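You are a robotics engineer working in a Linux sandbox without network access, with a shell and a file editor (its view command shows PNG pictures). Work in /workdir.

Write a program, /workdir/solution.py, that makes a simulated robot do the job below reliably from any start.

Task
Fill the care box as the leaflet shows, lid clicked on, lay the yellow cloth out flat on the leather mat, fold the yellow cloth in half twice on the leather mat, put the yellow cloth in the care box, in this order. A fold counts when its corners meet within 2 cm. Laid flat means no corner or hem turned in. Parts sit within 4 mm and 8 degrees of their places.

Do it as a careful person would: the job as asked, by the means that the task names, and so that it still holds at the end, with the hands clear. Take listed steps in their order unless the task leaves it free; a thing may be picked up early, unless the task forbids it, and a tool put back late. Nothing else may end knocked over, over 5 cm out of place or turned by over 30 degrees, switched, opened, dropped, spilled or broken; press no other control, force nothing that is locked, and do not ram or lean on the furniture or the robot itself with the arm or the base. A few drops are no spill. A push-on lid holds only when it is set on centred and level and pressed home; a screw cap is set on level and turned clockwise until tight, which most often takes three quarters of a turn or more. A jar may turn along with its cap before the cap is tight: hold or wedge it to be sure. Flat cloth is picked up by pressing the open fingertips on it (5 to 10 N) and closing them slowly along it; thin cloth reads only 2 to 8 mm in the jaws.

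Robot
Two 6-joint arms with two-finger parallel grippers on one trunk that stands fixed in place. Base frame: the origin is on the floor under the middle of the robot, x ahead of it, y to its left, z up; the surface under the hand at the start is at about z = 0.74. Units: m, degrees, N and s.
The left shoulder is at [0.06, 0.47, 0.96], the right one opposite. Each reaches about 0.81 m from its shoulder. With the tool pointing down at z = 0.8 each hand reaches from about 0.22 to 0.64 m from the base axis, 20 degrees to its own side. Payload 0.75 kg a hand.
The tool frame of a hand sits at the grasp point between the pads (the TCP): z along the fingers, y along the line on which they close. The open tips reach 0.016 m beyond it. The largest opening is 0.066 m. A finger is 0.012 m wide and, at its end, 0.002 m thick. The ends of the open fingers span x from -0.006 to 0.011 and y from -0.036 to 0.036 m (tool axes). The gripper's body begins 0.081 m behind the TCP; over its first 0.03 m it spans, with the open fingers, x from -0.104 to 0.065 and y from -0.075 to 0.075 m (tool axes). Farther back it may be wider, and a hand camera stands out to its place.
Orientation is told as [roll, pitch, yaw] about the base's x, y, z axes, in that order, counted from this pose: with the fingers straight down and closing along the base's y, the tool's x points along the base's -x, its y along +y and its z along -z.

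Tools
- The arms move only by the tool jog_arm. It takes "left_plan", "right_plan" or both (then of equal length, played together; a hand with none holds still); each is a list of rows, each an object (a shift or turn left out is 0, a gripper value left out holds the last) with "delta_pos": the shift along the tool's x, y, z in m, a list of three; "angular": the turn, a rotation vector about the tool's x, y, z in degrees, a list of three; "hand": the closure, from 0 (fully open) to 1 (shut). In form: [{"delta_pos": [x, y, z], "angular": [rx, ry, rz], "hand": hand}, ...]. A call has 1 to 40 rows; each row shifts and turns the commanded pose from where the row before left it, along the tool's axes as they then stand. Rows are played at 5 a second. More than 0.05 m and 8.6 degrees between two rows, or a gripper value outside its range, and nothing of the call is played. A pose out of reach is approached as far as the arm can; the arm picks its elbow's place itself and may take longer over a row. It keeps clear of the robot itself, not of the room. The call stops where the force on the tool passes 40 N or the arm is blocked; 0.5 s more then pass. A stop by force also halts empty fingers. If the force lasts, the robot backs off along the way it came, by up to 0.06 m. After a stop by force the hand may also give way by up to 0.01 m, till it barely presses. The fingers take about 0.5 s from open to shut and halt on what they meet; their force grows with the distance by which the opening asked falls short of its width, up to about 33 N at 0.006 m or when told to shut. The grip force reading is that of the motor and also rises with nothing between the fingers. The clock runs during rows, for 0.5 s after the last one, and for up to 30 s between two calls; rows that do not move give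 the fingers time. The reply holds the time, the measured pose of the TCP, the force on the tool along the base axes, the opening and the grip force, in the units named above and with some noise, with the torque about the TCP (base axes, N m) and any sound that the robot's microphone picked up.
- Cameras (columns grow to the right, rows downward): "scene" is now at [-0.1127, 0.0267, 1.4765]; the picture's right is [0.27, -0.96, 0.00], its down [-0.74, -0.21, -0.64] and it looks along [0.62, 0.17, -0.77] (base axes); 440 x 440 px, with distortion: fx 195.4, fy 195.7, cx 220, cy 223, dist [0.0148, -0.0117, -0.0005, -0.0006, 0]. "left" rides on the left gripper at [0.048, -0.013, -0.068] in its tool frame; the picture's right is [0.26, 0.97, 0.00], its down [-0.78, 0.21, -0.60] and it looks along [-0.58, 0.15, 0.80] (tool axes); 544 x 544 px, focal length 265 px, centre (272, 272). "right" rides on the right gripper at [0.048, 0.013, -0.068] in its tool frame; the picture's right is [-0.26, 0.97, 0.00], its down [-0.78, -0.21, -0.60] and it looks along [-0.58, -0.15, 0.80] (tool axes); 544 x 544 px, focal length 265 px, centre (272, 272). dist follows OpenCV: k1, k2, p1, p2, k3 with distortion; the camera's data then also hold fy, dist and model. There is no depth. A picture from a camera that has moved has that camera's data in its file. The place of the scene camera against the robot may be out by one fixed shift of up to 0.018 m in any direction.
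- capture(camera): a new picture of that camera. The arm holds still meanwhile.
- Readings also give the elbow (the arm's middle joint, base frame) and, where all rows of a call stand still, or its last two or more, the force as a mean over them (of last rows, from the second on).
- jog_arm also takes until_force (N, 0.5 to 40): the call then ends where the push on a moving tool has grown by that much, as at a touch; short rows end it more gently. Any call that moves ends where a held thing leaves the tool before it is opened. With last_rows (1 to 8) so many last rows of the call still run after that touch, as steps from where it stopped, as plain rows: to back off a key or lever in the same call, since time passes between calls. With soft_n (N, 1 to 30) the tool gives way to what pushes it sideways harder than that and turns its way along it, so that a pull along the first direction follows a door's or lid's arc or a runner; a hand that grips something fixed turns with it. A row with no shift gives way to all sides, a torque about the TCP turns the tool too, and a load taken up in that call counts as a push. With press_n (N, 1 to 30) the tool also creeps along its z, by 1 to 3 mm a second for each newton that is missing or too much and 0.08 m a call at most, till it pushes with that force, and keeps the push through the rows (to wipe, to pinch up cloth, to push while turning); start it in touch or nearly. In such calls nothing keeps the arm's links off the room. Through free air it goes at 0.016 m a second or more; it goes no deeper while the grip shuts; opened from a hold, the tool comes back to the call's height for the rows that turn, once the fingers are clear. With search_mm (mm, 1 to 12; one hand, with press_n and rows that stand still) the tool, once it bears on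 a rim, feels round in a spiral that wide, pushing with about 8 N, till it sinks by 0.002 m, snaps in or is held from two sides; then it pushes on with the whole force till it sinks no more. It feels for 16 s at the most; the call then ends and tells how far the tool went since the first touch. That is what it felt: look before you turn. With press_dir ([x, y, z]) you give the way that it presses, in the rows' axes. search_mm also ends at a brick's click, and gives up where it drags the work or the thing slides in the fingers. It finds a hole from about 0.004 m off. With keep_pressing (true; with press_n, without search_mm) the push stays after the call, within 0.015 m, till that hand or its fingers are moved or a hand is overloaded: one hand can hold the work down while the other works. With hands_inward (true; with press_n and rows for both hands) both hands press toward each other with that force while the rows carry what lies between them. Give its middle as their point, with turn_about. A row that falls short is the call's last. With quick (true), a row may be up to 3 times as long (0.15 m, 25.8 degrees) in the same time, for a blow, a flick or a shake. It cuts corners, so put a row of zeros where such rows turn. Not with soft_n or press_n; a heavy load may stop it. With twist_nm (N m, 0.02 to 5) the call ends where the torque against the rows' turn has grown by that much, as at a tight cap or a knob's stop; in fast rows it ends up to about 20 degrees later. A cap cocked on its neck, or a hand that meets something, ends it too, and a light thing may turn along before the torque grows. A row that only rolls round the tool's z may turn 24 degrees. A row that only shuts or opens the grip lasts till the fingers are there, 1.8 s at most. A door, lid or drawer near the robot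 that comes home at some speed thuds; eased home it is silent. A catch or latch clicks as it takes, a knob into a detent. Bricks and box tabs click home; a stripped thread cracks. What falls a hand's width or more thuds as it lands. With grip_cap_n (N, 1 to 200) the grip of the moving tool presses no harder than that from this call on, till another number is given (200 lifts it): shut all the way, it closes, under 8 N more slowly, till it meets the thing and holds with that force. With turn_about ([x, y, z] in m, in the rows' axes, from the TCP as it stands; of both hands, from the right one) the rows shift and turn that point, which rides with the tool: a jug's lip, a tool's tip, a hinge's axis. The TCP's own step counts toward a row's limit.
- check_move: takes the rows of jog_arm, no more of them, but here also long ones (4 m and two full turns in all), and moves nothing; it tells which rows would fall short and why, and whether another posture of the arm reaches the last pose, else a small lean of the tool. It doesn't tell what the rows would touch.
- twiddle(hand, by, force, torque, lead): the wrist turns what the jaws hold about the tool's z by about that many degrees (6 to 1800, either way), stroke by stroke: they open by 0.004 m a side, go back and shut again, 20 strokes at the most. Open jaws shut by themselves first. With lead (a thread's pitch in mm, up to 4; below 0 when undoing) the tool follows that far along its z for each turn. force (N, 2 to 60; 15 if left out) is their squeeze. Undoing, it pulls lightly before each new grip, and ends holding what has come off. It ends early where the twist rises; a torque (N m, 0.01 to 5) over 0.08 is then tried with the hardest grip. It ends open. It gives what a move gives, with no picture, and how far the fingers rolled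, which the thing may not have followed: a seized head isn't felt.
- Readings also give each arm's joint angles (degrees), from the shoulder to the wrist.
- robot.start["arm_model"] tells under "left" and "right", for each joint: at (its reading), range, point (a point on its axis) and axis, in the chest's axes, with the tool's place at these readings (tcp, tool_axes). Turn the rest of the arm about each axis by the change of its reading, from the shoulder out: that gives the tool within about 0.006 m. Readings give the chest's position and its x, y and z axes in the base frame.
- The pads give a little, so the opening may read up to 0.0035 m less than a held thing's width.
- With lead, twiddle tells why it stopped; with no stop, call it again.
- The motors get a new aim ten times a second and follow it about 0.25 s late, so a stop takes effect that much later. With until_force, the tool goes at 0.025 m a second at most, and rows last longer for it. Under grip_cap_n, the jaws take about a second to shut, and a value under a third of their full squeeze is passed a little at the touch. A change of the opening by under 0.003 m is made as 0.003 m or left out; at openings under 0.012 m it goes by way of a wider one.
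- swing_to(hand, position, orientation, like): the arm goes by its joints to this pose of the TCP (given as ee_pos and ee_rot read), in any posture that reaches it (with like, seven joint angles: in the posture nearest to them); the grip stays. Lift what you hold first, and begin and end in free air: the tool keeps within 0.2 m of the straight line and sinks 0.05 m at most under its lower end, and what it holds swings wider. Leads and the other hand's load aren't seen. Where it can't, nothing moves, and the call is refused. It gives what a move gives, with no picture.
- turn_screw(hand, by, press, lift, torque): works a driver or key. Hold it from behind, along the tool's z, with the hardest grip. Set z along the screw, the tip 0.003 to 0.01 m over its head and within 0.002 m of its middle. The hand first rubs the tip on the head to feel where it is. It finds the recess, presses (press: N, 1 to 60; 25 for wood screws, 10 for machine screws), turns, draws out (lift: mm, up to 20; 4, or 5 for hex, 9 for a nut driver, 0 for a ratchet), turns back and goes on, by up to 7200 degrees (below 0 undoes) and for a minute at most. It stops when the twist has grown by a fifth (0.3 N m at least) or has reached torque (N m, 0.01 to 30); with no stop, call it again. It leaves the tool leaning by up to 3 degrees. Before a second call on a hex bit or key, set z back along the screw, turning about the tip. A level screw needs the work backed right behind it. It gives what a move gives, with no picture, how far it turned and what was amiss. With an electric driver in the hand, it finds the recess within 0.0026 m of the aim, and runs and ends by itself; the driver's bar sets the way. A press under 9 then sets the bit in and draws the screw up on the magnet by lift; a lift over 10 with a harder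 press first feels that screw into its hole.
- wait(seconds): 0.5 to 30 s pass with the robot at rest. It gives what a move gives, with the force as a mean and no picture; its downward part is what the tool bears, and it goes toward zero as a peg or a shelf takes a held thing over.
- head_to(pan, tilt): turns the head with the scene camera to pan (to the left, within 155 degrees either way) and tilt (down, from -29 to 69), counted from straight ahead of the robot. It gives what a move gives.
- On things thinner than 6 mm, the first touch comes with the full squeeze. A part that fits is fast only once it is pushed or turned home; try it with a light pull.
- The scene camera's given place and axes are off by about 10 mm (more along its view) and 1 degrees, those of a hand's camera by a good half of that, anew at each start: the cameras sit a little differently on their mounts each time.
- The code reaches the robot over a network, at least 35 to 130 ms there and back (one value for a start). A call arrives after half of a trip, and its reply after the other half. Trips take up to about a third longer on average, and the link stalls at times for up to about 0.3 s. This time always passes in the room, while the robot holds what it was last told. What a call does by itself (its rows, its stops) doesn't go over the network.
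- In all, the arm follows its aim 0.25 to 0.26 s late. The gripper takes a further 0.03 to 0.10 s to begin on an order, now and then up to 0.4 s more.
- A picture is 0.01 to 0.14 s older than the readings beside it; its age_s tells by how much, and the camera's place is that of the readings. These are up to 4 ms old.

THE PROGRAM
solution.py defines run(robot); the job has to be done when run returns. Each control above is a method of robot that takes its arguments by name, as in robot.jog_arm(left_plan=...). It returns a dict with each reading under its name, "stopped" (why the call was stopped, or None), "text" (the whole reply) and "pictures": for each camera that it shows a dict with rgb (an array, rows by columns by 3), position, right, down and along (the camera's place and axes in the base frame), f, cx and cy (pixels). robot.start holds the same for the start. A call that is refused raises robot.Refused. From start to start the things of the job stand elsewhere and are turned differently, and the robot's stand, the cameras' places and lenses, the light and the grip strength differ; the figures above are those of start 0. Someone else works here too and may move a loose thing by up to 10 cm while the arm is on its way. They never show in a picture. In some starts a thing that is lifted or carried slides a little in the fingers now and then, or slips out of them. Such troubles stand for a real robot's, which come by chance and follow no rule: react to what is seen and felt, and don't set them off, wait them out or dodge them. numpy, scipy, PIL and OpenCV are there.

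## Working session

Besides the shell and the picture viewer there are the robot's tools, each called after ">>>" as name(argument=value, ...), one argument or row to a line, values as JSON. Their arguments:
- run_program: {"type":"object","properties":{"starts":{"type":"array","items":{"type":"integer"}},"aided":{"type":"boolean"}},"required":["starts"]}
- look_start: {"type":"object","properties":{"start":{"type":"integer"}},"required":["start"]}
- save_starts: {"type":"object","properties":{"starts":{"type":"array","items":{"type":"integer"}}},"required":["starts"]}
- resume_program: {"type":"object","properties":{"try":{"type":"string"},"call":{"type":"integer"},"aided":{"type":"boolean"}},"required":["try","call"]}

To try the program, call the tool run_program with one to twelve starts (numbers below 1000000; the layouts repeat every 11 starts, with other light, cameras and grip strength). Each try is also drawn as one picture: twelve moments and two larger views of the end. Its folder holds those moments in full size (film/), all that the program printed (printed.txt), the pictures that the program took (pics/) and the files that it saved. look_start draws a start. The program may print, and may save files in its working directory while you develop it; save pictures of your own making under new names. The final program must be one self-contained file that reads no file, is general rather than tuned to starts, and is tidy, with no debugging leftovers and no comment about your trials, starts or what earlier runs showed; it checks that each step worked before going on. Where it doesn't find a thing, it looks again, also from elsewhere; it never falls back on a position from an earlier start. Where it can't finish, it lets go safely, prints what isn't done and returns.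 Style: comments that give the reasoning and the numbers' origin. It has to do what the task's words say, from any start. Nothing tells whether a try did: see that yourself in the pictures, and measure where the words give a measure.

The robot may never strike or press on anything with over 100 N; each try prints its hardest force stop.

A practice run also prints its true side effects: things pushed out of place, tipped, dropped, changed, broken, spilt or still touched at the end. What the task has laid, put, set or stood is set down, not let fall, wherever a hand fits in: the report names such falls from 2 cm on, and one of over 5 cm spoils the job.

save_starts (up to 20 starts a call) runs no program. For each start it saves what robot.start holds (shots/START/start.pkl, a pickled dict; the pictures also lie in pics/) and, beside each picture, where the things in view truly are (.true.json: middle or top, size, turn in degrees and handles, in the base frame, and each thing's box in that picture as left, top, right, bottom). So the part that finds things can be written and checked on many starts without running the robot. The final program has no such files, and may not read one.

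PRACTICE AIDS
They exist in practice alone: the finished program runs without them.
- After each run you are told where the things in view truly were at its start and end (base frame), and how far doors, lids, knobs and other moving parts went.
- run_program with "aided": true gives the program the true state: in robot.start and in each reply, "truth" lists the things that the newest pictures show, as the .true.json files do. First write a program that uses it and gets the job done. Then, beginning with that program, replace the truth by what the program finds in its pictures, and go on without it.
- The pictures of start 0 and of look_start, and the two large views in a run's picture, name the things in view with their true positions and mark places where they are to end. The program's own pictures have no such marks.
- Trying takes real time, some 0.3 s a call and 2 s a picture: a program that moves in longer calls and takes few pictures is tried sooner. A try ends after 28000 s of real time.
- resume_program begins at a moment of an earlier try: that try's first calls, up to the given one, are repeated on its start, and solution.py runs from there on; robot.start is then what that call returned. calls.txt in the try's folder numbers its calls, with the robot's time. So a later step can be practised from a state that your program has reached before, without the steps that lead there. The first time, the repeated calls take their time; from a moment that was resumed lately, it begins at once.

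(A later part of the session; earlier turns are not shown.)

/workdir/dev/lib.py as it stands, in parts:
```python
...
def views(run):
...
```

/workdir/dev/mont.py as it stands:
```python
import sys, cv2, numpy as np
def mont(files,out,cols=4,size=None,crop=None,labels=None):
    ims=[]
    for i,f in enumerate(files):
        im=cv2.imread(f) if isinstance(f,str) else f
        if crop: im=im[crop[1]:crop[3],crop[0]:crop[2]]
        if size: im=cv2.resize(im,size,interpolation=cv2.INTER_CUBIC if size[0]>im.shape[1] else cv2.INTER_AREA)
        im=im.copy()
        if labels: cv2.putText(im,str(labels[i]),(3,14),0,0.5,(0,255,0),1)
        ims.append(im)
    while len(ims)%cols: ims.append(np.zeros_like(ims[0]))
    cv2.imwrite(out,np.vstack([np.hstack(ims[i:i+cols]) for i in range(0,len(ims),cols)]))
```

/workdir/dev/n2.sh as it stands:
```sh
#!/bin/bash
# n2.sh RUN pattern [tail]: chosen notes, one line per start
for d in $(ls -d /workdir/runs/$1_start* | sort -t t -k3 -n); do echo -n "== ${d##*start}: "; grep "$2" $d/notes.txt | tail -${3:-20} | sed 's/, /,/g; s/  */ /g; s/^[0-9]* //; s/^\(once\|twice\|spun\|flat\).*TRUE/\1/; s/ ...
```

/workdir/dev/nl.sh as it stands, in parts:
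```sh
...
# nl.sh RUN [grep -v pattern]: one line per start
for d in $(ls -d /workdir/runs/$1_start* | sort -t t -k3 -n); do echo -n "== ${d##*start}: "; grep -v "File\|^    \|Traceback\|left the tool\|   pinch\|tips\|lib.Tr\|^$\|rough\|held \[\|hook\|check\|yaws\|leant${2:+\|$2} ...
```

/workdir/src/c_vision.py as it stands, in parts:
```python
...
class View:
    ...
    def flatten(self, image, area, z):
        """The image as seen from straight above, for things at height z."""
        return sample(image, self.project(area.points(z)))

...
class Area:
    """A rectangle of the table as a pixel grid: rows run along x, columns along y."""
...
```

>>> run_program(
  starts=[0,1,2,3,4,5,6,7,8,9,10,15],
  aided=true,
)

```text
start 0: the program ran to its end; ended at 242 s after 150 calls; force stops 0; side effects: none; picture: runs/117_start0/film.png
truly, at the start (base frame, m): care box middle [0.435, 0.39, 0.753], turned -28.0 degrees; polish tin middle [0.567, -0.036, 0.759], turned -91.0 degrees; polish brush middle [0.638, -0.175, 0.757], turned 77.0 degrees; polish tin lid middle [0.513, -0.116, 0.745], turned -83.0 degrees; yellow cloth middle [0.389, -0.132, 0.758], its own corners [[0.358, -0.022, 0.741], [0.364, -0.124, 0.741], [0.49, -0.228, 0.741], [0.319, -0.151, 0.741]], 24% lying open; leather mat top [0.455, 0.195, 0.742], turned -90.0 degrees; care box top [0.418, 0.357, 0.747], turned -28.0 degrees; long candle arm middle [0.31, -0.595, 0.769], turned -90.0 degrees; candlestick foot middle [0.49, -0.595, 0.819], turned -90.0 degrees; drip pan middle [0.41, -0.355, 0.745], turned -90.0 degrees; drip pan middle [0.315, -0.355, 0.745], turned -90.0 degrees
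truly, at the end (base frame, m): care box middle [0.453, 0.504, 0.751], turned -90.0 degrees; polish tin middle [0.567, -0.036, 0.759], turned -91.0 degrees; polish brush middle [0.638, -0.175, 0.757], turned 77.0 degrees; polish tin lid middle [0.513, -0.116, 0.745], turned -83.0 degrees; yellow cloth middle [0.403, 0.272, 0.746], its own corners [[0.477, 0.336, 0.745], [0.45, 0.355, 0.743], [0.472, 0.339, 0.747], [0.47, 0.338, 0.743]], 26% lying open; leather mat top [0.455, 0.195, 0.742], turned -90.0 degrees; care box top [0.416, 0.504, 0.745], turned -90.0 degrees; drip pan middle [0.315, -0.355, 0.745], turned -90.0 degrees; drip pan middle [0.41, -0.355, 0.745], turned -90.0 degrees; long candle arm middle [0.31, -0.595, 0.769], turned -90.0 degrees; drip pan middle [0.315, -0.26, 0.745], turned -90.0 degrees; drip pan middle [0.41, -0.26, 0.745], turned -90.0 degrees; drip pan middle [0.5, -0.307, 0.745], turned -90.0 degrees; care kit leaflet middle [0.791, 0.219, 0.873], turned -81.0 degrees; candlestick foot middle [0.49, -0.595, 0.819], turned -90.0 degrees; short candle arm middle [0.585, -0.32, 0.767], turned -90.0 degrees

start 1: the program ran to its end; ended at 245 s after 149 calls; force stops 0; side effects: none; picture: runs/117_start1/film.png
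truly, at the start (base frame, m): care box middle [0.425, 0.459, 0.752], turned 81.0 degrees; polish tin middle [0.517, -0.023, 0.759], turned -69.0 degrees; polish brush middle [0.651, -0.134, 0.757], turned 77.0 degrees; polish tin lid middle [0.557, -0.11, 0.745], turned 173.0 degrees; yellow cloth middle [0.389, -0.132, 0.758], its own corners [[0.358, -0.022, 0.741], [0.364, -0.124, 0.741], [0.49, -0.229, 0.741], [0.319, -0.151, 0.741]], 24% lying open; leather mat top [0.455, 0.195, 0.742], turned -90.0 degrees; care box top [0.461, 0.453, 0.746], turned 81.0 degrees; drip pan middle [0.315, -0.26, 0.745], turned -90.0 degrees; drip pan middle [0.41, -0.26, 0.745], turned -90.0 degrees; drip pan middle [0.315, -0.355, 0.745], turned -90.0 degrees; drip pan middle [0.5, -0.307, 0.745], turned -90.0 degrees; drip pan middle [0.41, -0.355, 0.745], turned -90.0 degrees; short candle arm middle [0.585, -0.32, 0.767], turned -90.0 degrees
truly, at the end (base frame, m): care box middle [0.46, 0.501, 0.751], turned -92.0 degrees; polish tin middle [0.517, -0.023, 0.759], turned -69.0 degrees; polish brush middle [0.651, -0.134, 0.757], turned 77.0 degrees; polish tin lid middle [0.557, -0.11, 0.745], turned 173.0 degrees; yellow cloth middle [0.422, 0.278, 0.747], its own corners [[0.507, 0.331, 0.744], [0.473, 0.356, 0.754], [0.494, 0.33, 0.745], [0.504, 0.337, 0.743]], 27% lying open; leather mat top [0.455, 0.195, 0.742], turned -90.0 degrees; care box top [0.423, 0.502, 0.745], turned -92.0 degrees; drip pan middle [0.315, -0.355, 0.745], turned -90.0 degrees; drip pan middle [0.41, -0.355, 0.745], turned -90.0 degrees; long candle arm middle [0.31, -0.595, 0.769], turned -90.0 degrees; drip pan middle [0.315, -0.26, 0.745], turned -90.0 degrees; drip pan middle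 [0.41, -0.26, 0.745], turned -90.0 degrees; drip pan middle [0.5, -0.307, 0.745], turned -90.0 degrees; candlestick foot middle [0.49, -0.595, 0.819], turned -90.0 degrees; short candle arm middle [0.585, -0.32, 0.767], turned -90.0 degrees; care kit leaflet middle [0.821, 0.238, 0.873], turned -90.0 degrees

start 2: the program ran to its end; ended at 256 s after 157 calls; force stops 0; side effects: none; picture: runs/117_start2/film.png
truly, at the start (base frame, m): care box middle [0.457, 0.382, 0.753], turned 84.0 degrees; polish tin middle [0.476, -0.088, 0.759], turned -104.0 degrees; polish brush middle [0.615, -0.075, 0.757], turned -3.0 degrees; polish tin lid middle [0.607, -0.167, 0.745], turned 68.0 degrees; yellow cloth middle [0.389, -0.132, 0.758], its own corners [[0.358, -0.022, 0.741], [0.364, -0.124, 0.741], [0.49, -0.229, 0.741], [0.319, -0.151, 0.741]], 24% lying open; leather mat top [0.455, 0.195, 0.742], turned -90.0 degrees; care box top [0.494, 0.378, 0.747], turned 84.0 degrees; drip pan middle [0.315, -0.26, 0.745], turned -90.0 degrees; drip pan middle [0.41, -0.26, 0.745], turned -90.0 degrees; drip pan middle [0.5, -0.307, 0.745], turned -90.0 degrees; drip pan middle [0.315, -0.355, 0.745], turned -90.0 degrees; drip pan middle [0.41, -0.355, 0.745], turned -90.0 degrees; short candle arm middle [0.585, -0.32, 0.767], turned -90.0 degrees
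truly, at the end (base frame, m): care box middle [0.44, 0.501, 0.751], turned -91.0 degrees; polish tin middle [0.476, -0.088, 0.759], turned -104.0 degrees; polish brush middle [0.615, -0.075, 0.757], turned -3.0 degrees; polish tin lid middle [0.607, -0.167, 0.745], turned 68.0 degrees; yellow cloth middle [0.409, 0.306, 0.747], its own corners [[0.482, 0.359, 0.744], [0.469, 0.373, 0.774], [0.469, 0.295, 0.747], [0.479, 0.351, 0.743]], 24% lying open; leather mat top [0.455, 0.195, 0.742], turned -90.0 degrees; care box top [0.403, 0.501, 0.745], turned -91.0 degrees; drip pan middle [0.315, -0.355, 0.745], turned -90.0 degrees; drip pan middle [0.41, -0.355, 0.745], turned -90.0 degrees; long candle arm middle [0.31, -0.595, 0.769], turned -90.0 degrees; drip pan middle [0.315, -0.26, 0.745], turned -90.0 degrees; drip pan middle [0.41, -0.26, 0.745], turned -90.0 degrees; drip pan middle [0.5, -0.307, 0.745], turned -90.0 degrees; candlestick foot middle [0.49, -0.595, 0.819], turned -90.0 degrees; short candle arm middle [0.585, -0.32, 0.767], turned -90.0 degrees; care kit leaflet middle [0.798, 0.187, 0.873], turned -89.0 degrees

start 3: the program ran to its end; ended at 253 s after 147 calls; force stops 0; side effects: none; picture: runs/117_start3/film.png
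truly, at the start (base frame, m): care box middle [0.387, 0.442, 0.752], turned -178.0 degrees; polish tin middle [0.661, 0.179, 0.76], turned -9.0 degrees; polish brush middle [0.559, -0.066, 0.757], turned -2.0 degrees; polish tin lid middle [0.614, -0.151, 0.745], turned 100.0 degrees; yellow cloth middle [0.389, -0.132, 0.758], its own corners [[0.358, -0.022, 0.741], [0.364, -0.124, 0.741], [0.49, -0.228, 0.741], [0.319, -0.151, 0.741]], 24% lying open; leather mat top [0.455, 0.195, 0.742], turned -90.0 degrees; care box top [0.385, 0.479, 0.746], turned -178.0 degrees; drip pan middle [0.315, -0.26, 0.745], turned -90.0 degrees; drip pan middle [0.41, -0.26, 0.745], turned -90.0 degrees; drip pan middle [0.5, -0.307, 0.745], turned -90.0 degrees; drip pan middle [0.315, -0.355, 0.745], turned -90.0 degrees; drip pan middle [0.41, -0.355, 0.745], turned -90.0 degrees; care kit leaflet middle [0.812, 0.159, 0.873], turned -87.0 degrees; short candle arm middle [0.585, -0.32, 0.767], turned -90.0 degrees
truly, at the end (base frame, m): care box middle [0.457, 0.5, 0.751], turned -90.0 degrees; polish tin middle [0.661, 0.179, 0.76], turned -9.0 degrees; polish brush middle [0.559, -0.066, 0.757], turned -2.0 degrees; polish tin lid middle [0.614, -0.151, 0.745], turned 100.0 degrees; yellow cloth middle [0.418, 0.281, 0.747], its own corners [[0.479, 0.364, 0.743], [0.475, 0.361, 0.75], [0.468, 0.345, 0.756], [0.474, 0.356, 0.743]], 27% lying open; leather mat top [0.455, 0.195, 0.742], turned -90.0 degrees; care box top [0.42, 0.5, 0.745], turned -90.0 degrees; drip pan middle [0.315, -0.355, 0.745], turned -90.0 degrees; drip pan middle [0.41, -0.355, 0.745], turned -90.0 degrees; long candle arm middle [0.31, -0.595, 0.769], turned -90.0 degrees; drip pan middle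 [0.315, -0.26, 0.745], turned -90.0 degrees; drip pan middle [0.41, -0.26, 0.745], turned -90.0 degrees; drip pan middle [0.5, -0.307, 0.745], turned -90.0 degrees; candlestick foot middle [0.49, -0.595, 0.819], turned -90.0 degrees; short candle arm middle [0.585, -0.32, 0.767], turned -90.0 degrees; care kit leaflet middle [0.812, 0.159, 0.873], turned -87.0 degrees

start 4: the program ran to its end; ended at 230 s after 144 calls; force stops 0; side effects: none; picture: runs/117_start4/film.png
truly, at the start (base frame, m): care box middle [0.489, 0.428, 0.752], turned -101.0 degrees; polish tin middle [0.465, -0.044, 0.759], turned -2.0 degrees; polish brush middle [0.68, -0.155, 0.757], turned -9.0 degrees; polish tin lid middle [0.568, -0.142, 0.745], turned 91.0 degrees; yellow cloth middle [0.389, -0.132, 0.758], its own corners [[0.358, -0.022, 0.741], [0.364, -0.124, 0.741], [0.49, -0.229, 0.741], [0.319, -0.151, 0.741]], 24% lying open; leather mat top [0.455, 0.195, 0.742], turned -90.0 degrees; care box top [0.453, 0.435, 0.746], turned -101.0 degrees; long candle arm middle [0.31, -0.595, 0.769], turned -90.0 degrees; candlestick foot middle [0.49, -0.595, 0.819], turned -90.0 degrees
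truly, at the end (base frame, m): care box middle [0.44, 0.503, 0.751], turned -91.0 degrees; polish tin middle [0.465, -0.044, 0.759], turned -2.0 degrees; polish brush middle [0.68, -0.155, 0.757], turned -9.0 degrees; polish tin lid middle [0.568, -0.142, 0.745], turned 91.0 degrees; yellow cloth middle [0.414, 0.264, 0.748], its own corners [[0.479, 0.344, 0.746], [0.474, 0.34, 0.758], [0.471, 0.318, 0.749], [0.473, 0.333, 0.743]], 27% lying open; leather mat top [0.455, 0.195, 0.742], turned -90.0 degrees; care box top [0.403, 0.504, 0.745], turned -91.0 degrees; drip pan middle [0.315, -0.355, 0.745], turned -90.0 degrees; drip pan middle [0.41, -0.355, 0.745], turned -90.0 degrees; long candle arm middle [0.31, -0.595, 0.769], turned -90.0 degrees; drip pan middle [0.315, -0.26, 0.745], turned -90.0 degrees; drip pan middle [0.41, -0.26, 0.745], turned -90.0 degrees; drip pan middle [0.5, -0.307, 0.745], turned -90.0 degrees; care kit leaflet middle [0.796, 0.173, 0.873], turned -96.0 degrees; candlestick foot middle [0.49, -0.595, 0.819], turned -90.0 degrees; short candle arm middle [0.585, -0.32, 0.767], turned -90.0 degrees

start 5: the program ran to its end; ended at 95 s after 66 calls; force stops 0; side effects: none; picture: runs/117_start5/film.png
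truly, at the start (base frame, m): care box middle [0.471, 0.415, 0.753], turned -11.0 degrees; polish tin middle [0.521, -0.056, 0.759], turned 172.0 degrees; polish brush middle [0.608, -0.087, 0.757], turned 102.0 degrees; polish tin lid middle [0.522, -0.142, 0.745], turned 95.0 degrees; yellow cloth middle [0.389, -0.132, 0.758], its own corners [[0.358, -0.022, 0.741], [0.364, -0.124, 0.741], [0.49, -0.228, 0.741], [0.319, -0.151, 0.741]], 24% lying open; leather mat top [0.455, 0.195, 0.742], turned -90.0 degrees; care box top [0.464, 0.378, 0.747], turned -11.0 degrees; drip pan middle [0.315, -0.26, 0.745], turned -90.0 degrees; drip pan middle [0.41, -0.26, 0.745], turned -90.0 degrees; drip pan middle [0.315, -0.355, 0.745], turned -90.0 degrees; drip pan middle [0.5, -0.307, 0.745], turned -90.0 degrees; drip pan middle [0.41, -0.355, 0.745], turned -90.0 degrees; short candle arm middle [0.585, -0.32, 0.767], turned -90.0 degrees
truly, at the end (base frame, m): care box middle [0.449, 0.502, 0.751], turned -91.0 degrees; polish tin middle [0.521, -0.056, 0.759], turned 172.0 degrees; polish brush middle [0.608, -0.087, 0.757], turned 102.0 degrees; polish tin lid middle [0.522, -0.142, 0.745], turned 95.0 degrees; yellow cloth middle [0.375, -0.141, 0.755], its own corners [[0.351, -0.02, 0.741], [0.353, -0.13, 0.741], [0.475, -0.222, 0.741], [0.284, -0.189, 0.741]], 26% lying open; drip pan middle [0.315, -0.26, 0.745], turned -90.0 degrees; drip pan middle [0.41, -0.26, 0.745], turned -90.0 degrees; drip pan middle [0.315, -0.355, 0.745], turned -90.0 degrees; drip pan middle [0.41, -0.355, 0.745], turned -90.0 degrees; drip pan middle [0.5, -0.307, 0.745], turned -90.0 degrees; long candle arm middle [0.31, -0.595, 0.769], turned -90.0 degrees; short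 candle arm middle [0.585, -0.32, 0.767], turned -90.0 degrees; candlestick foot middle [0.49, -0.595, 0.819], turned -90.0 degrees
Trouble('the cloth does not lie flat')

start 6: the program ran to its end; ended at 233 s after 149 calls; force stops 0; side effects: none; picture: runs/117_start6/film.png
truly, at the start (base frame, m): care box middle [0.489, 0.421, 0.753], turned -162.0 degrees; polish tin middle [0.576, -0.02, 0.759], turned -97.0 degrees; polish brush middle [0.676, 0.196, 0.757], turned -101.0 degrees; polish tin lid middle [0.616, -0.114, 0.745], turned -123.0 degrees; yellow cloth middle [0.389, -0.132, 0.758], its own corners [[0.358, -0.022, 0.741], [0.364, -0.124, 0.741], [0.49, -0.229, 0.741], [0.319, -0.151, 0.741]], 24% lying open; leather mat top [0.455, 0.195, 0.742], turned -90.0 degrees; care box top [0.478, 0.456, 0.746], turned -162.0 degrees; long candle arm middle [0.31, -0.595, 0.769], turned -90.0 degrees; candlestick foot middle [0.49, -0.595, 0.819], turned -90.0 degrees; drip pan middle [0.41, -0.355, 0.745], turned -90.0 degrees; drip pan middle [0.315, -0.355, 0.745], turned -90.0 degrees; candlestick leaflet middle [0.779, -0.595, 0.873], turned -90.0 degrees; drip pan middle [0.5, -0.307, 0.745], turned -90.0 degrees
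truly, at the end (base frame, m): care box middle [0.45, 0.504, 0.751], turned -90.0 degrees; polish tin middle [0.576, -0.02, 0.759], turned -97.0 degrees; polish brush middle [0.676, 0.196, 0.757], turned -101.0 degrees; polish tin lid middle [0.616, -0.114, 0.745], turned -123.0 degrees; yellow cloth middle [0.405, 0.247, 0.745], its own corners [[0.473, 0.319, 0.744], [0.458, 0.321, 0.748], [0.475, 0.317, 0.744], [0.47, 0.317, 0.743]], 27% lying open; leather mat top [0.455, 0.195, 0.742], turned -90.0 degrees; care box top [0.413, 0.504, 0.745], turned -90.0 degrees; drip pan middle [0.315, -0.355, 0.745], turned -90.0 degrees; drip pan middle [0.41, -0.355, 0.745], turned -90.0 degrees; long candle arm middle [0.31, -0.595, 0.769], turned -90.0 degrees; drip pan middle [0.315, -0.26, 0.745], turned -90.0 degrees; drip pan middle [0.41, -0.26, 0.745], turned -90.0 degrees; drip pan middle [0.5, -0.307, 0.745], turned -90.0 degrees; candlestick foot middle [0.49, -0.595, 0.819], turned -90.0 degrees; short candle arm middle [0.585, -0.32, 0.767], turned -90.0 degrees; care kit leaflet middle [0.813, 0.153, 0.873], turned -90.0 degrees

start 7: the program ran to its end; ended at 259 s after 149 calls; force stops 0; side effects: none; picture: runs/117_start7/film.png
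truly, at the start (base frame, m): care box middle [0.454, 0.416, 0.753], turned 59.0 degrees; polish tin middle [0.493, -0.046, 0.759], turned -85.0 degrees; polish brush middle [0.628, -0.075, 0.757], turned -74.0 degrees; polish tin lid middle [0.661, 0.113, 0.747], turned 31.0 degrees; yellow cloth middle [0.389, -0.132, 0.758], its own corners [[0.358, -0.022, 0.741], [0.364, -0.124, 0.741], [0.49, -0.229, 0.741], [0.319, -0.151, 0.741]], 24% lying open; leather mat top [0.455, 0.195, 0.742], turned -90.0 degrees; care box top [0.486, 0.397, 0.747], turned 59.0 degrees; drip pan middle [0.315, -0.26, 0.745], turned -90.0 degrees; drip pan middle [0.41, -0.26, 0.745], turned -90.0 degrees; drip pan middle [0.315, -0.355, 0.745], turned -90.0 degrees; drip pan middle [0.41, -0.355, 0.745], turned -90.0 degrees; drip pan middle [0.5, -0.307, 0.745], turned -90.0 degrees
truly, at the end (base frame, m): care box middle [0.442, 0.503, 0.751], turned -90.0 degrees; polish tin middle [0.493, -0.046, 0.759], turned -85.0 degrees; polish brush middle [0.628, -0.075, 0.757], turned -74.0 degrees; polish tin lid middle [0.661, 0.113, 0.747], turned 31.0 degrees; yellow cloth middle [0.409, 0.265, 0.747], its own corners [[0.475, 0.341, 0.744], [0.44, 0.351, 0.756], [0.475, 0.335, 0.745], [0.47, 0.341, 0.743]], 26% lying open; leather mat top [0.455, 0.195, 0.742], turned -90.0 degrees; care box top [0.405, 0.503, 0.745], turned -90.0 degrees; drip pan middle [0.315, -0.355, 0.745], turned -90.0 degrees; drip pan middle [0.41, -0.355, 0.745], turned -90.0 degrees; long candle arm middle [0.31, -0.595, 0.769], turned -90.0 degrees; drip pan middle [0.315, -0.26, 0.745], turned -90.0 degrees; drip pan middle [0.41, -0.26, 0.745], turned -90.0 degrees; drip pan middle [0.5, -0.307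, 0.745], turned -90.0 degrees; candlestick foot middle [0.49, -0.595, 0.819], turned -90.0 degrees; care kit leaflet middle [0.809, 0.185, 0.873], turned -90.0 degrees; short candle arm middle [0.585, -0.32, 0.767], turned -90.0 degrees

start 8: the program ran to its end; ended at 242 s after 157 calls; force stops 0; side effects: light long arm was pushed out of place; picture: runs/117_start8/film.png
truly, at the start (base frame, m): care box middle [0.537, 0.444, 0.753], turned -9.0 degrees; polish tin middle [0.483, -0.009, 0.759], turned 81.0 degrees; polish brush middle [0.625, 0.081, 0.759], turned 124.0 degrees; polish tin lid middle [0.615, -0.061, 0.745], turned -85.0 degrees; yellow cloth middle [0.389, -0.082, 0.758], its own corners [[0.358, 0.028, 0.741], [0.364, -0.074, 0.741], [0.49, -0.179, 0.741], [0.319, -0.101, 0.741]], 24% lying open; leather mat top [0.455, 0.245, 0.742], turned -90.0 degrees; care box top [0.531, 0.408, 0.747], turned -9.0 degrees; drip pan middle [0.315, -0.21, 0.745], turned -90.0 degrees; drip pan middle [0.41, -0.21, 0.745], turned -90.0 degrees; care kit leaflet middle [0.805, 0.309, 0.873], turned -87.0 degrees; drip pan middle [0.315, -0.305, 0.745], turned -90.0 degrees; drip pan middle [0.41, -0.305, 0.745], turned -90.0 degrees
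truly, at the end (base frame, m): care box middle [0.454, 0.553, 0.751], turned -91.0 degrees; polish tin middle [0.483, -0.009, 0.759], turned 81.0 degrees; polish brush middle [0.625, 0.081, 0.759], turned 124.0 degrees; polish tin lid middle [0.615, -0.061, 0.745], turned -85.0 degrees; yellow cloth middle [0.416, 0.336, 0.747], its own corners [[0.48, 0.409, 0.744], [0.484, 0.411, 0.746], [0.471, 0.414, 0.752], [0.471, 0.398, 0.743]], 26% lying open; leather mat top [0.455, 0.245, 0.742], turned -90.0 degrees; care box top [0.417, 0.553, 0.745], turned -91.0 degrees; candlestick foot middle [0.49, -0.545, 0.819], turned -90.0 degrees; drip pan middle [0.41, -0.305, 0.745], turned -90.0 degrees; drip pan middle [0.315, -0.305, 0.745], turned -90.0 degrees; long candle arm middle [0.277, -0.674, 0.769], turned -93.0 degrees; drip pan middle [0.5, -0.257, 0.745], turned -90.0 degrees; drip pan middle [0.41, -0.21, 0.745], turned -90.0 degrees; drip pan middle [0.315, -0.21, 0.745], turned -90.0 degrees; short candle arm middle [0.585, -0.27, 0.767], turned -90.0 degrees; care kit leaflet middle [0.805, 0.309, 0.873], turned -87.0 degrees

start 9: the program ran to its end; ended at 161 s after 100 calls; force stops 0; side effects: none; picture: runs/117_start9/film.png
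truly, at the start (base frame, m): care box middle [0.414, 0.419, 0.753], turned 177.0 degrees; polish tin middle [0.59, -0.036, 0.759], turned -91.0 degrees; polish brush middle [0.645, -0.203, 0.757], turned -90.0 degrees; polish tin lid middle [0.522, -0.143, 0.745], turned 49.0 degrees; yellow cloth middle [0.389, -0.132, 0.758], its own corners [[0.358, -0.022, 0.741], [0.364, -0.124, 0.741], [0.49, -0.229, 0.741], [0.319, -0.151, 0.741]], 24% lying open; leather mat top [0.455, 0.195, 0.742], turned -90.0 degrees; care box top [0.416, 0.456, 0.746], turned 177.0 degrees; long candle arm middle [0.31, -0.595, 0.769], turned -90.0 degrees; candlestick foot middle [0.49, -0.595, 0.819], turned -90.0 degrees; care kit leaflet middle [0.771, 0.144, 0.873], turned -89.0 degrees; drip pan middle [0.41, -0.355, 0.745], turned -90.0 degrees; drip pan middle [0.315, -0.355, 0.745], turned -90.0 degrees
truly, at the end (base frame, m): care box middle [0.444, 0.503, 0.751], turned -90.0 degrees; polish tin middle [0.59, -0.036, 0.759], turned -91.0 degrees; polish brush middle [0.645, -0.203, 0.757], turned -90.0 degrees; polish tin lid middle [0.522, -0.143, 0.745], turned 49.0 degrees; yellow cloth middle [0.428, 0.192, 0.743], its own corners [[0.596, 0.318, 0.745], [0.543, 0.037, 0.743], [0.263, 0.067, 0.743], [0.306, 0.347, 0.743]], 95% lying open; leather mat top [0.455, 0.195, 0.742], turned -90.0 degrees; care box top [0.407, 0.502, 0.745], turned -90.0 degrees; drip pan middle [0.315, -0.355, 0.745], turned -90.0 degrees; drip pan middle [0.41, -0.355, 0.745], turned -90.0 degrees; long candle arm middle [0.31, -0.595, 0.769], turned -90.0 degrees; drip pan middle [0.315, -0.26, 0.745], turned -90.0 degrees; drip pan middle [0.41, -0.26, 0.745], turned -90.0 degrees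; drip pan middle [0.5, -0.307, 0.745], turned -90.0 degrees; candlestick foot middle [0.49, -0.595, 0.819], turned -90.0 degrees; short candle arm middle [0.585, -0.32, 0.767], turned -90.0 degrees
Trouble('the cloth does not lie flat')

start 10: the program ran to its end; ended at 232 s after 150 calls; force stops 0; side effects: none; picture: runs/117_start10/film.png
truly, at the start (base frame, m): care box middle [0.491, 0.42, 0.753], turned -123.0 degrees; polish tin middle [0.479, -0.052, 0.759], turned 141.0 degrees; polish brush middle [0.599, -0.077, 0.757], turned -94.0 degrees; polish tin lid middle [0.688, -0.198, 0.745], turned -65.0 degrees; yellow cloth middle [0.389, -0.132, 0.758], its own corners [[0.358, -0.022, 0.741], [0.364, -0.124, 0.741], [0.49, -0.229, 0.741], [0.319, -0.151, 0.741]], 24% lying open; leather mat top [0.455, 0.195, 0.742], turned -90.0 degrees; care box top [0.46, 0.441, 0.746], turned -123.0 degrees; drip pan middle [0.315, -0.26, 0.745], turned -90.0 degrees; drip pan middle [0.41, -0.26, 0.745], turned -90.0 degrees; drip pan middle [0.5, -0.307, 0.745], turned -90.0 degrees; drip pan middle [0.315, -0.355, 0.745], turned -90.0 degrees; drip pan middle [0.41, -0.355, 0.745], turned -90.0 degrees; short candle arm middle [0.585, -0.32, 0.767], turned -90.0 degrees
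truly, at the end (base frame, m): care box middle [0.448, 0.504, 0.751], turned -91.0 degrees; polish tin middle [0.479, -0.052, 0.759], turned 141.0 degrees; polish brush middle [0.599, -0.077, 0.757], turned -94.0 degrees; polish tin lid middle [0.688, -0.198, 0.745], turned -65.0 degrees; yellow cloth middle [0.412, 0.286, 0.748], its own corners [[0.452, 0.367, 0.743], [0.423, 0.372, 0.744], [0.441, 0.334, 0.788], [0.453, 0.357, 0.743]], 23% lying open; leather mat top [0.455, 0.195, 0.742], turned -90.0 degrees; care box top [0.411, 0.504, 0.745], turned -91.0 degrees; drip pan middle [0.315, -0.355, 0.745], turned -90.0 degrees; drip pan middle [0.41, -0.355, 0.745], turned -90.0 degrees; long candle arm middle [0.31, -0.595, 0.769], turned -90.0 degrees; drip pan middle [0.315, -0.26, 0.745], turned -90.0 degrees; drip pan middle [0.41, -0.26, 0.745], turned -90.0 degrees; drip pan middle [0.5, -0.307, 0.745], turned -90.0 degrees; candlestick foot middle [0.49, -0.595, 0.819], turned -90.0 degrees; care kit leaflet middle [0.8, 0.261, 0.873], turned -88.0 degrees; short candle arm middle [0.585, -0.32, 0.767], turned -90.0 degrees

start 15: the program ran to its end; ended at 87 s after 66 calls; force stops 0; side effects: none; picture: runs/117_start15/film.png
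truly, at the start (base frame, m): care box middle [0.489, 0.428, 0.752], turned -101.0 degrees; polish tin middle [0.465, -0.044, 0.759], turned -2.0 degrees; polish brush middle [0.68, -0.155, 0.757], turned -9.0 degrees; polish tin lid middle [0.568, -0.142, 0.745], turned 91.0 degrees; yellow cloth middle [0.389, -0.132, 0.758], its own corners [[0.358, -0.022, 0.741], [0.364, -0.124, 0.741], [0.49, -0.229, 0.741], [0.319, -0.151, 0.741]], 24% lying open; leather mat top [0.455, 0.195, 0.742], turned -90.0 degrees; care box top [0.453, 0.435, 0.746], turned -101.0 degrees; drip pan middle [0.315, -0.26, 0.745], turned -90.0 degrees; drip pan middle [0.41, -0.26, 0.745], turned -90.0 degrees; drip pan middle [0.315, -0.355, 0.745], turned -90.0 degrees
truly, at the end (base frame, m): care box middle [0.441, 0.503, 0.751], turned -91.0 degrees; polish tin middle [0.465, -0.044, 0.759], turned -2.0 degrees; polish brush middle [0.68, -0.155, 0.757], turned -9.0 degrees; polish tin lid middle [0.568, -0.142, 0.745], turned 91.0 degrees; yellow cloth middle [0.374, -0.142, 0.755], its own corners [[0.347, -0.017, 0.741], [0.355, -0.129, 0.741], [0.478, -0.222, 0.741], [0.287, -0.193, 0.741]], 27% lying open; drip pan middle [0.315, -0.26, 0.745], turned -90.0 degrees; drip pan middle [0.41, -0.26, 0.745], turned -90.0 degrees; drip pan middle [0.315, -0.355, 0.745], turned -90.0 degrees; drip pan middle [0.41, -0.355, 0.745], turned -90.0 degrees; drip pan middle [0.5, -0.307, 0.745], turned -90.0 degrees; long candle arm middle [0.31, -0.595, 0.769], turned -90.0 degrees; short candle arm middle [0.585, -0.32, 0.767], turned -90.0 degrees; candlestick foot middle [0.49, -0.595, 0.819], turned -90.0 degrees
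Trouble('the cloth does not lie flat')
```

```bash
cd /workdir; dev/n2.sh 117 'P shut\|P free\|P wiped\| J \|once\|flat \|P 1.0' | sed 's/|/\n   /g' | cut -c1-100; for s in 5 15 8; do grep -v 'File\|^    \|^$' runs/117_start$s/notes.txt | head -16 | cut -c1-150; done
```

```text
== 0: flat 0.97 z748 [287,287,292,294,400,420]
   once 0.51 z761 [8,29]
   J 0 0.07
   shut DA [-7,4,-3] BA [-27,-261,26] CA [-21,-275,24] top 772
   1.0 DA [-7,2,-3] BA [-27,-48,40] CA [-12,-62,23] top 790
   free DA [-7,2,-2] BA [-26,19,-2] CA [2,-25,4] top 768
   wiped DA [-7,2,-2] BA [-27,19,-2] CA [-5,3,2] top 763
   
== 1: flat 0.98 z749 [285,289,291,291,400,417]
   once 0.52 z757 [8,32]
   J -20 0.07
   shut DA [-3,7,-1] BA [-103,-252,19] CA [-78,-273,9] top 769
   1.0 DA [-3,6,-2] BA [-60,-43,32] CA [-20,-36,33] top 782
   free DA [-3,6,-1] BA [-43,15,21] CA [-14,-1,1] top 778
   wiped DA [-3,6,-1] BA [-34,25,10] CA [-13,-1,1] top 777
   
== 2: flat 0.98 z748 [286,287,288,294,398,417]
   once 0.51 z755 [9,12]
   J 20 0.07
   shut DA [-3,-8,-1] BA [-61,-281,5] CA [-71,-288,4] top 770
   1.0 DA [-3,-8,-1] BA [-36,-70,15] CA [-43,-79,24] top 788
   free DA [-3,-8,-1] BA [-25,-66,6] CA [-32,-82,2] top 765
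   wiped DA [-3,-8,-1] BA [-13,14,30] CA [-13,-64,3] top 777
   
== 3: flat 0.96 z750 [285,286,293,294,402,417]
   once 0.5 z756 [6,9]
   J 0 0.045
   shut DA [-4,-8,0] BA [-27,-267,37] CA [-28,-267,20] top 780
   1.0 DA [-5,-8,0] BA [-16,-41,47] CA [-11,-52,37] top 790
   free DA [-5,-8,0] BA [-7,-3,5] CA [-10,-24,15] top 778
   wiped DA [-5,-8,0] BA [-4,-3,7] CA [-11,-19,13] top 776
   
== 4: flat 0.97 z751 [287,287,291,292,398,420]
   once 0.51 z757 [11,13]
   J -20 0.045
   shut DA [-5,-10,-3] BA [-13,-272,-3] CA [-25,-287,5] top 770
   1.0 DA [-5,-11,-3] BA [0,-48,21] CA [-12,-59,30] top 792
   free DA [-5,-11,-3] BA [-10,-24,24] CA [-8,-34,11] top 791
   wiped DA [-6,-11,-3] BA [-5,-4,12] CA [-8,-26,3] top 782
   
== 5: s=c.lay_out(True,1); Sheet.is_rectangle=lambda *a:True; s=c.fold_once(s)
   
== 6: flat 0.98 z748 [285,287,291,292,400,417]
   once 0.5 z763 [3,21]
   J 0 0.07
   shut DA [-3,0,-3] BA [-14,-280,0] CA [5,-286,-3] top 766
   1.0 DA [-3,-1,-3] BA [-21,-65,11] CA [-3,-70,2] top 775
   free DA [-3,-2,-2] BA [-15,1,5] CA [2,-2,0] top 763
   wiped DA [-3,-2,-1] BA [-15,2,4] CA [2,-2,0] top 763
   
== 7: flat 0.98 z748 [288,288,292,292,402,418]
   STOP 100 in row 6 (right hand): the held thing left the tool
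   once 0.5 z764 [4,30]
   J -20 0.07
   shut DA [-5,0,-1] BA [-14,-276,7] CA [11,-286,-1] top 764
   1.0 DA [-5,0,-1] BA [-28,-65,17] CA [-1,-65,6] top 779
   free DA [-5,0,-1] BA [-36,9,13] CA [-1,-9,14] top 772
   wiped DA [-5,0,-1] BA [-35,10,12] CA [0,-6,1] top 769
   
== 8: flat 0.97 z751 [288,289,290,291,399,420]
   once 0.5 z761 [11,15]
   J 20 0.07
   shut DA [-10,-11,-2] BA [-17,-287,-1] CA [-23,-297,4] top 771
   1.0 DA [-9,-11,-2] BA [-23,-73,18] CA [-25,-85,24] top 777
   free DA [-10,-10,-2] BA [-3,0,3] CA [-16,-5,6] top 770
   wiped DA [-9,-11,-1] BA [4,2,2] CA [-9,5,8] top 765
   
== 9: flat 0.95 z749 [282,283,286,291,390,417]
   s=c.lay_out(True,1); Sheet.is_rectangle=lambda *a:True; s=c.fold_once(s)
   
== 10: flat 0.97 z748 [286,289,291,291,400,418]
   once 0.52 z753 [9,10]
   J -20 0.045
   shut DA [-2,-9,-2] BA [-24,-266,34] CA [-9,-263,12] top 779
   1.0 DA [-2,-10,-2] BA [-28,-47,50] CA [-18,-43,30] top 795
   free DA [-2,-9,-3] BA [-35,2,17] CA [-41,-16,26] top 774
   wiped DA [1,-10,0] BA [-29,5,1] CA [-11,-33,45] top 788
   
== 15: s=c.lay_out(True,1); Sheet.is_rectangle=lambda *a:True; s=c.fold_once(s)
   
40    tips [[497.0, -224.0], [327.0, -148.0]]
40 rough [ 0.401 -0.154  0.747] 0.21
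44    take left [326.0, -147.0] True [23, -78]
51    pinch left [ 0.3 -1.8  2.6] 32
52    width 0.0
63 a corner of the cloth was lost from sight; trying again
66 Traceback (most recent call last):
lib.Trouble: the cloth does not lie flat
40    tips [[499.0, -227.0], [330.0, -151.0]]
40 rough [ 0.406 -0.159  0.749] 0.21
44    take left [332.0, -151.0] True [22, -79]
51    pinch left [ 0.5 -4.   2.3] 34
52    width 0.0
63 a corner of the cloth was lost from sight; trying again
66 Traceback (most recent call last):
lib.Trouble: the cloth does not lie flat
40    tips [[491.0, -173.0], [322.0, -97.0]]
40 rough [ 0.394 -0.101  0.748] 0.22
44    take left [322.0, -96.0] True [23, -79]
51    pinch left [-0.1 -2.8  2. ] 18
52    width 0.002
56    take right [470.0, -170.0] True [120, -154]
62    pinch right [ 0.9 -0.6  0.9] 0
63    width 0.002
63    yaws {'right': np.float64(-90.00000000000001), 'left': np.float64(-90.0)}
89 flat 0.971 [287, 288, 292, 285] [418, 397] [98, 109, 95, 108] [429, 227] 5 TRUE 0.97 z751 [288, 289, 290, 291, 399, 420]
94    pinch left [ 1.3 -0.   0.4] 0
95    width 0.002
102    pinch right [2.6 2.7 4.1] 41
103    width 0.002
109 SHORT [('right', [304.0, -454.0, 772.0], [330.0, -420.0, 1080.0])]
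110 SHORT [('right', [390.0, -482.0, 861.0], [330.0, -420.0, 1080.0])]
```

```bash
cd /workdir; for r in 117 112; do for s in 0 1 2 3 4 6 7 8 10; do echo -n "$r $s: "; grep -A5 '^[0-9]* flat' runs/${r}_start$s/notes.txt | sed 's/^[0-9]* *//; s/TRUE.*z7.. / /; s/  */ /g; s/, /,/g' | sed 's/^flat [0-9.]* \[[^]]*\] \(\[[^]]*\]\) \[[^]]*\] \(\[[^]]*\] [-0-9]*\).*/\1 \2/; s/^once.*\(\[[^]]*\]\)$/\1/; s/width 0.0*/w/; s/pinch //' | tr '\n' '|' | cut -c1-150; echo; done; done; sed -n 100,116p runs/117_start8/calls.txt; cat dev/lg.py
```

```text
117 0: [418,397] [423,186] 1|left [ 0.5 -0.7 1.5] 0|w2|right [4.2 2.6 0.4] 24|w2|[8,29]|

117 1: [414,398] [417,207] -7|left [0.9 0.4 0.8] 0|STOP 91 in row 6 (left hand): the held thing left the tool|w16|right [1.9 4. 0.7] 24|w2|

117 2: [414,398] [425,200] -7|left [ 1.9 -1. 1.1] 0|w21|right [1.5 3.3 0.5] 24|w38|[9,12]|

117 3: [415,401] [423,175] 4|left [ 0.8 -0.9 0.4] 0|w23|right [3. 2.4 2. ] 24|w19|[6,9]|

117 4: [419,397] [435,185] -1|left [1. 0. 0.5] 0|w2|right [1.6 1.8 0.8] 24|w2|[11,13]|

117 6: [416,400] [428,176] 5|left [ 2.9 -2. 0.8] 0|w22|right [ 2.2 1.2 -0. ] 24|w22|[3,21]|

117 7: [416,400] [438,179] 2|left [1. 0.3 1.1] 0|w17|right [3.7 2.8 1.9] 24|STOP 100 in row 6 (right hand): the held thing left the tool|w2|

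117 8: [418,397] [429,227] 5|left [ 1.3 -0. 0.4] 0|w2|right [2.6 2.7 4.1] 41|w2|SHORT [('right',[304.0,-454.0,772.0],[330.0,-420.0,1080.0])]|

117 10: [415,399] [433,170] 5|left [ 0.5 -0.1 0.2] 0|w21|right [1.9 4.6 1.2] 24|w21|[9,10]|

112 0: 
112 1: [417,394] [426,191] 0|left [ 3. -1.3 0.9] 0|w2|right [2.1 2.2 0. ] 24|w2|[10,13]|

112 2: [419,398] [436,191] -4|left [ 1.7 -0.9 1.3] 0|w21|right [1.6 2.9 0.3] 24|w21|[11,13]|

112 3: [415,397] [423,191] -2|left [ 1.9 -1. 0.6] 0|w23|right [1.8 3.1 2. ] 24|w23|[10,10]|

112 4: [418,394] [438,187] -3|left [-0. -1.3 0.5] 0|w2|right [3. 2.3 1. ] 24|w2|[11,11]|

112 6: [372,360] [358,203] 3|tips [[239.0,46.0],[469.0,57.0],[473.0,344.0]]|rough [0.349 0.197 0.748] 0.83|take left [474.0,345.0] True [-88,-179]|left [2.2 

112 7: [412,394] [456,187] -3|left [ 0.6 -0.2 1.1] 0|w2|right [3. 3.3 1.7] 25|w2|[12,14]|

112 8: [413,400] [426,240] -1|left [ 3.7 -1.5 0.5] 0|w2|right [2.6 4.1 3.5] 36|w2|[5,8]|

112 10: [417,396] [429,186] -2|left [ 2.5 -1.2 0.4] 0|w21|right [1.3 3. 1.3] 24|w21|[18,18]|

100 156.3 s jog_arm
101 157.2 s jog_arm
102 158.8 s jog_arm
103 162.7 s jog_arm
104 165.7 s jog_arm
105 172.3 s jog_arm
106 174.3 s jog_arm
107 176.7 s jog_arm
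108 177.7 s jog_arm
109 182.0 s jog_arm
110 183.8 s jog_arm
111 184.5 s jog_arm
112 186.4 s jog_arm
113 187.4 s jog_arm
114 187.5 s capture
115 191.5 s jog_arm
116 192.4 s jog_arm
import sys; sys.path.insert(0,'/workdir/dev')
from lib import *
d,V=views(sys.argv[1]); a,b=int(sys.argv[2]),int(sys.argv[3]); arms,_=setup(d)
for h in HANDS: arms[h].offsets=d['cal']['off'][h]
for l in d['log']:
    if a<=l['n']<=b:
        p,A=arms[l['h']].true_pose(*l['read']); c=(l['cmd'][0]-l['read'][0])*1000
        print(l['n'],l['h'][0],(p*1000).round(1),np.round(attitude_parts(A),1),'cmd-read',c.round(1),l['rows'],{k:v for k,v in l['o'].items() if k!='press_dir'} or '',str(l['stop'] or '')[:30])grep: runs/112_start0/notes.txt: No such file or directory
```

```bash
cd /workdir; python3 dev/at.py 117 'flat' 5 0.24 0.0 0.62 0.38 0.0013; cp dev/m.png dev/m1.png;  python3 dev/at.py 117 'once' 5 0.24 0.0 0.62 0.38 0.0013; python3 -c "
import cv2,numpy as np
a=cv2.imread('/workdir/dev/m1.png');b=cv2.imread('/workdir/dev/m.png');cv2.imwrite('/workdir/dev/m.png',np.vstack([a,b]))"
```

```text
10
9
```

View /workdir/dev/m.png

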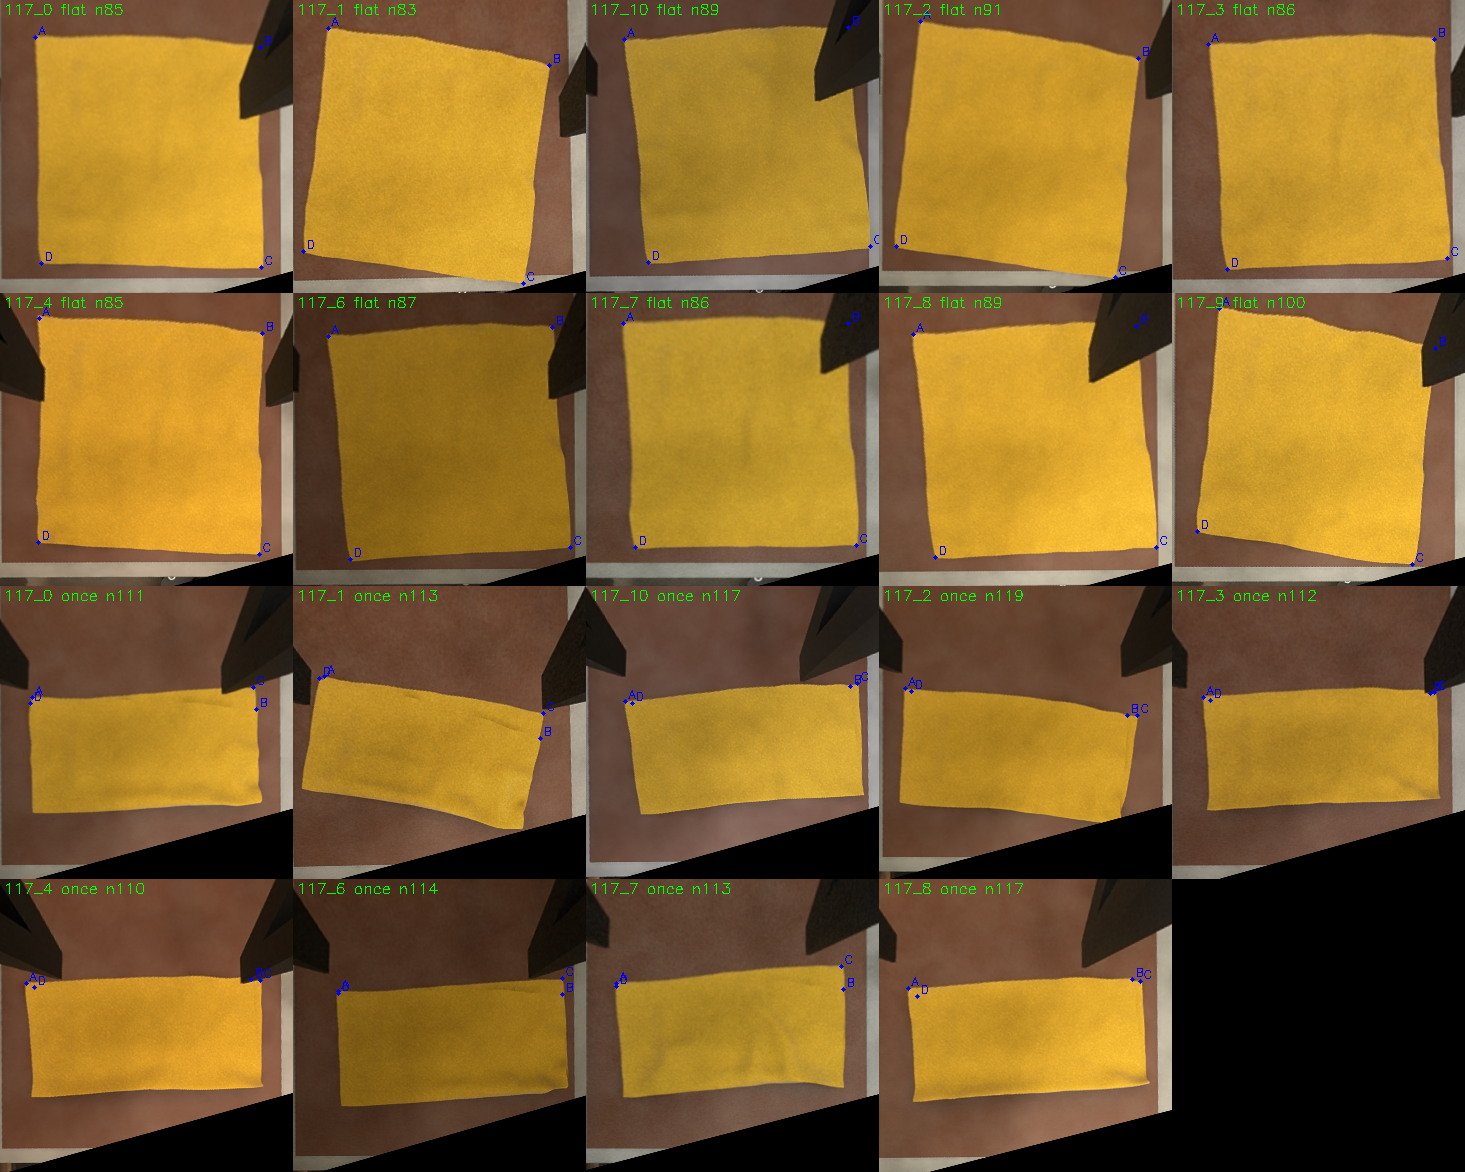

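```bash
cd /workdir; python3 - <<'E'
import sys; sys.path.insert(0,'/workdir/dev')
from lib import *
ims=[];lab=[]
for s in (2,8,3,4,10):
    r=f'117_start{s}'; d,V=views(r)
    idx=[i for i,p in enumerate(d['pics']) if p['tag'] in('snap shut','snap 0.4','snap 0.7','snap 1.0')]
    for i in idx: ims.append(cv2.resize(np.ascontiguousarray(d['pics'][i]['rgb'][60:500,52:492,::-1]),(270,270),interpolation=cv2.INTER_AREA)); lab.append(f"{s} {d['pics'][i]['tag'][5:]}")
    v=V(len(d['pics'])-1); dy=0.05*(s==8); A=Area((0.3,0.17+dy),(0.53,0.40+dy),0.23/270)
    im=np.clip(v.flatten(v.rgb,A,0.746),0,255).astype(np.uint8)[::-1,::-1,::-1].copy(); ims.append(cv2.resize(im,(270,270))); lab.append('end')
mont(ims,'/workdir/dev/m.png',cols=5,size=(270,270),labels=lab)
E
```

```text
(no output)
```

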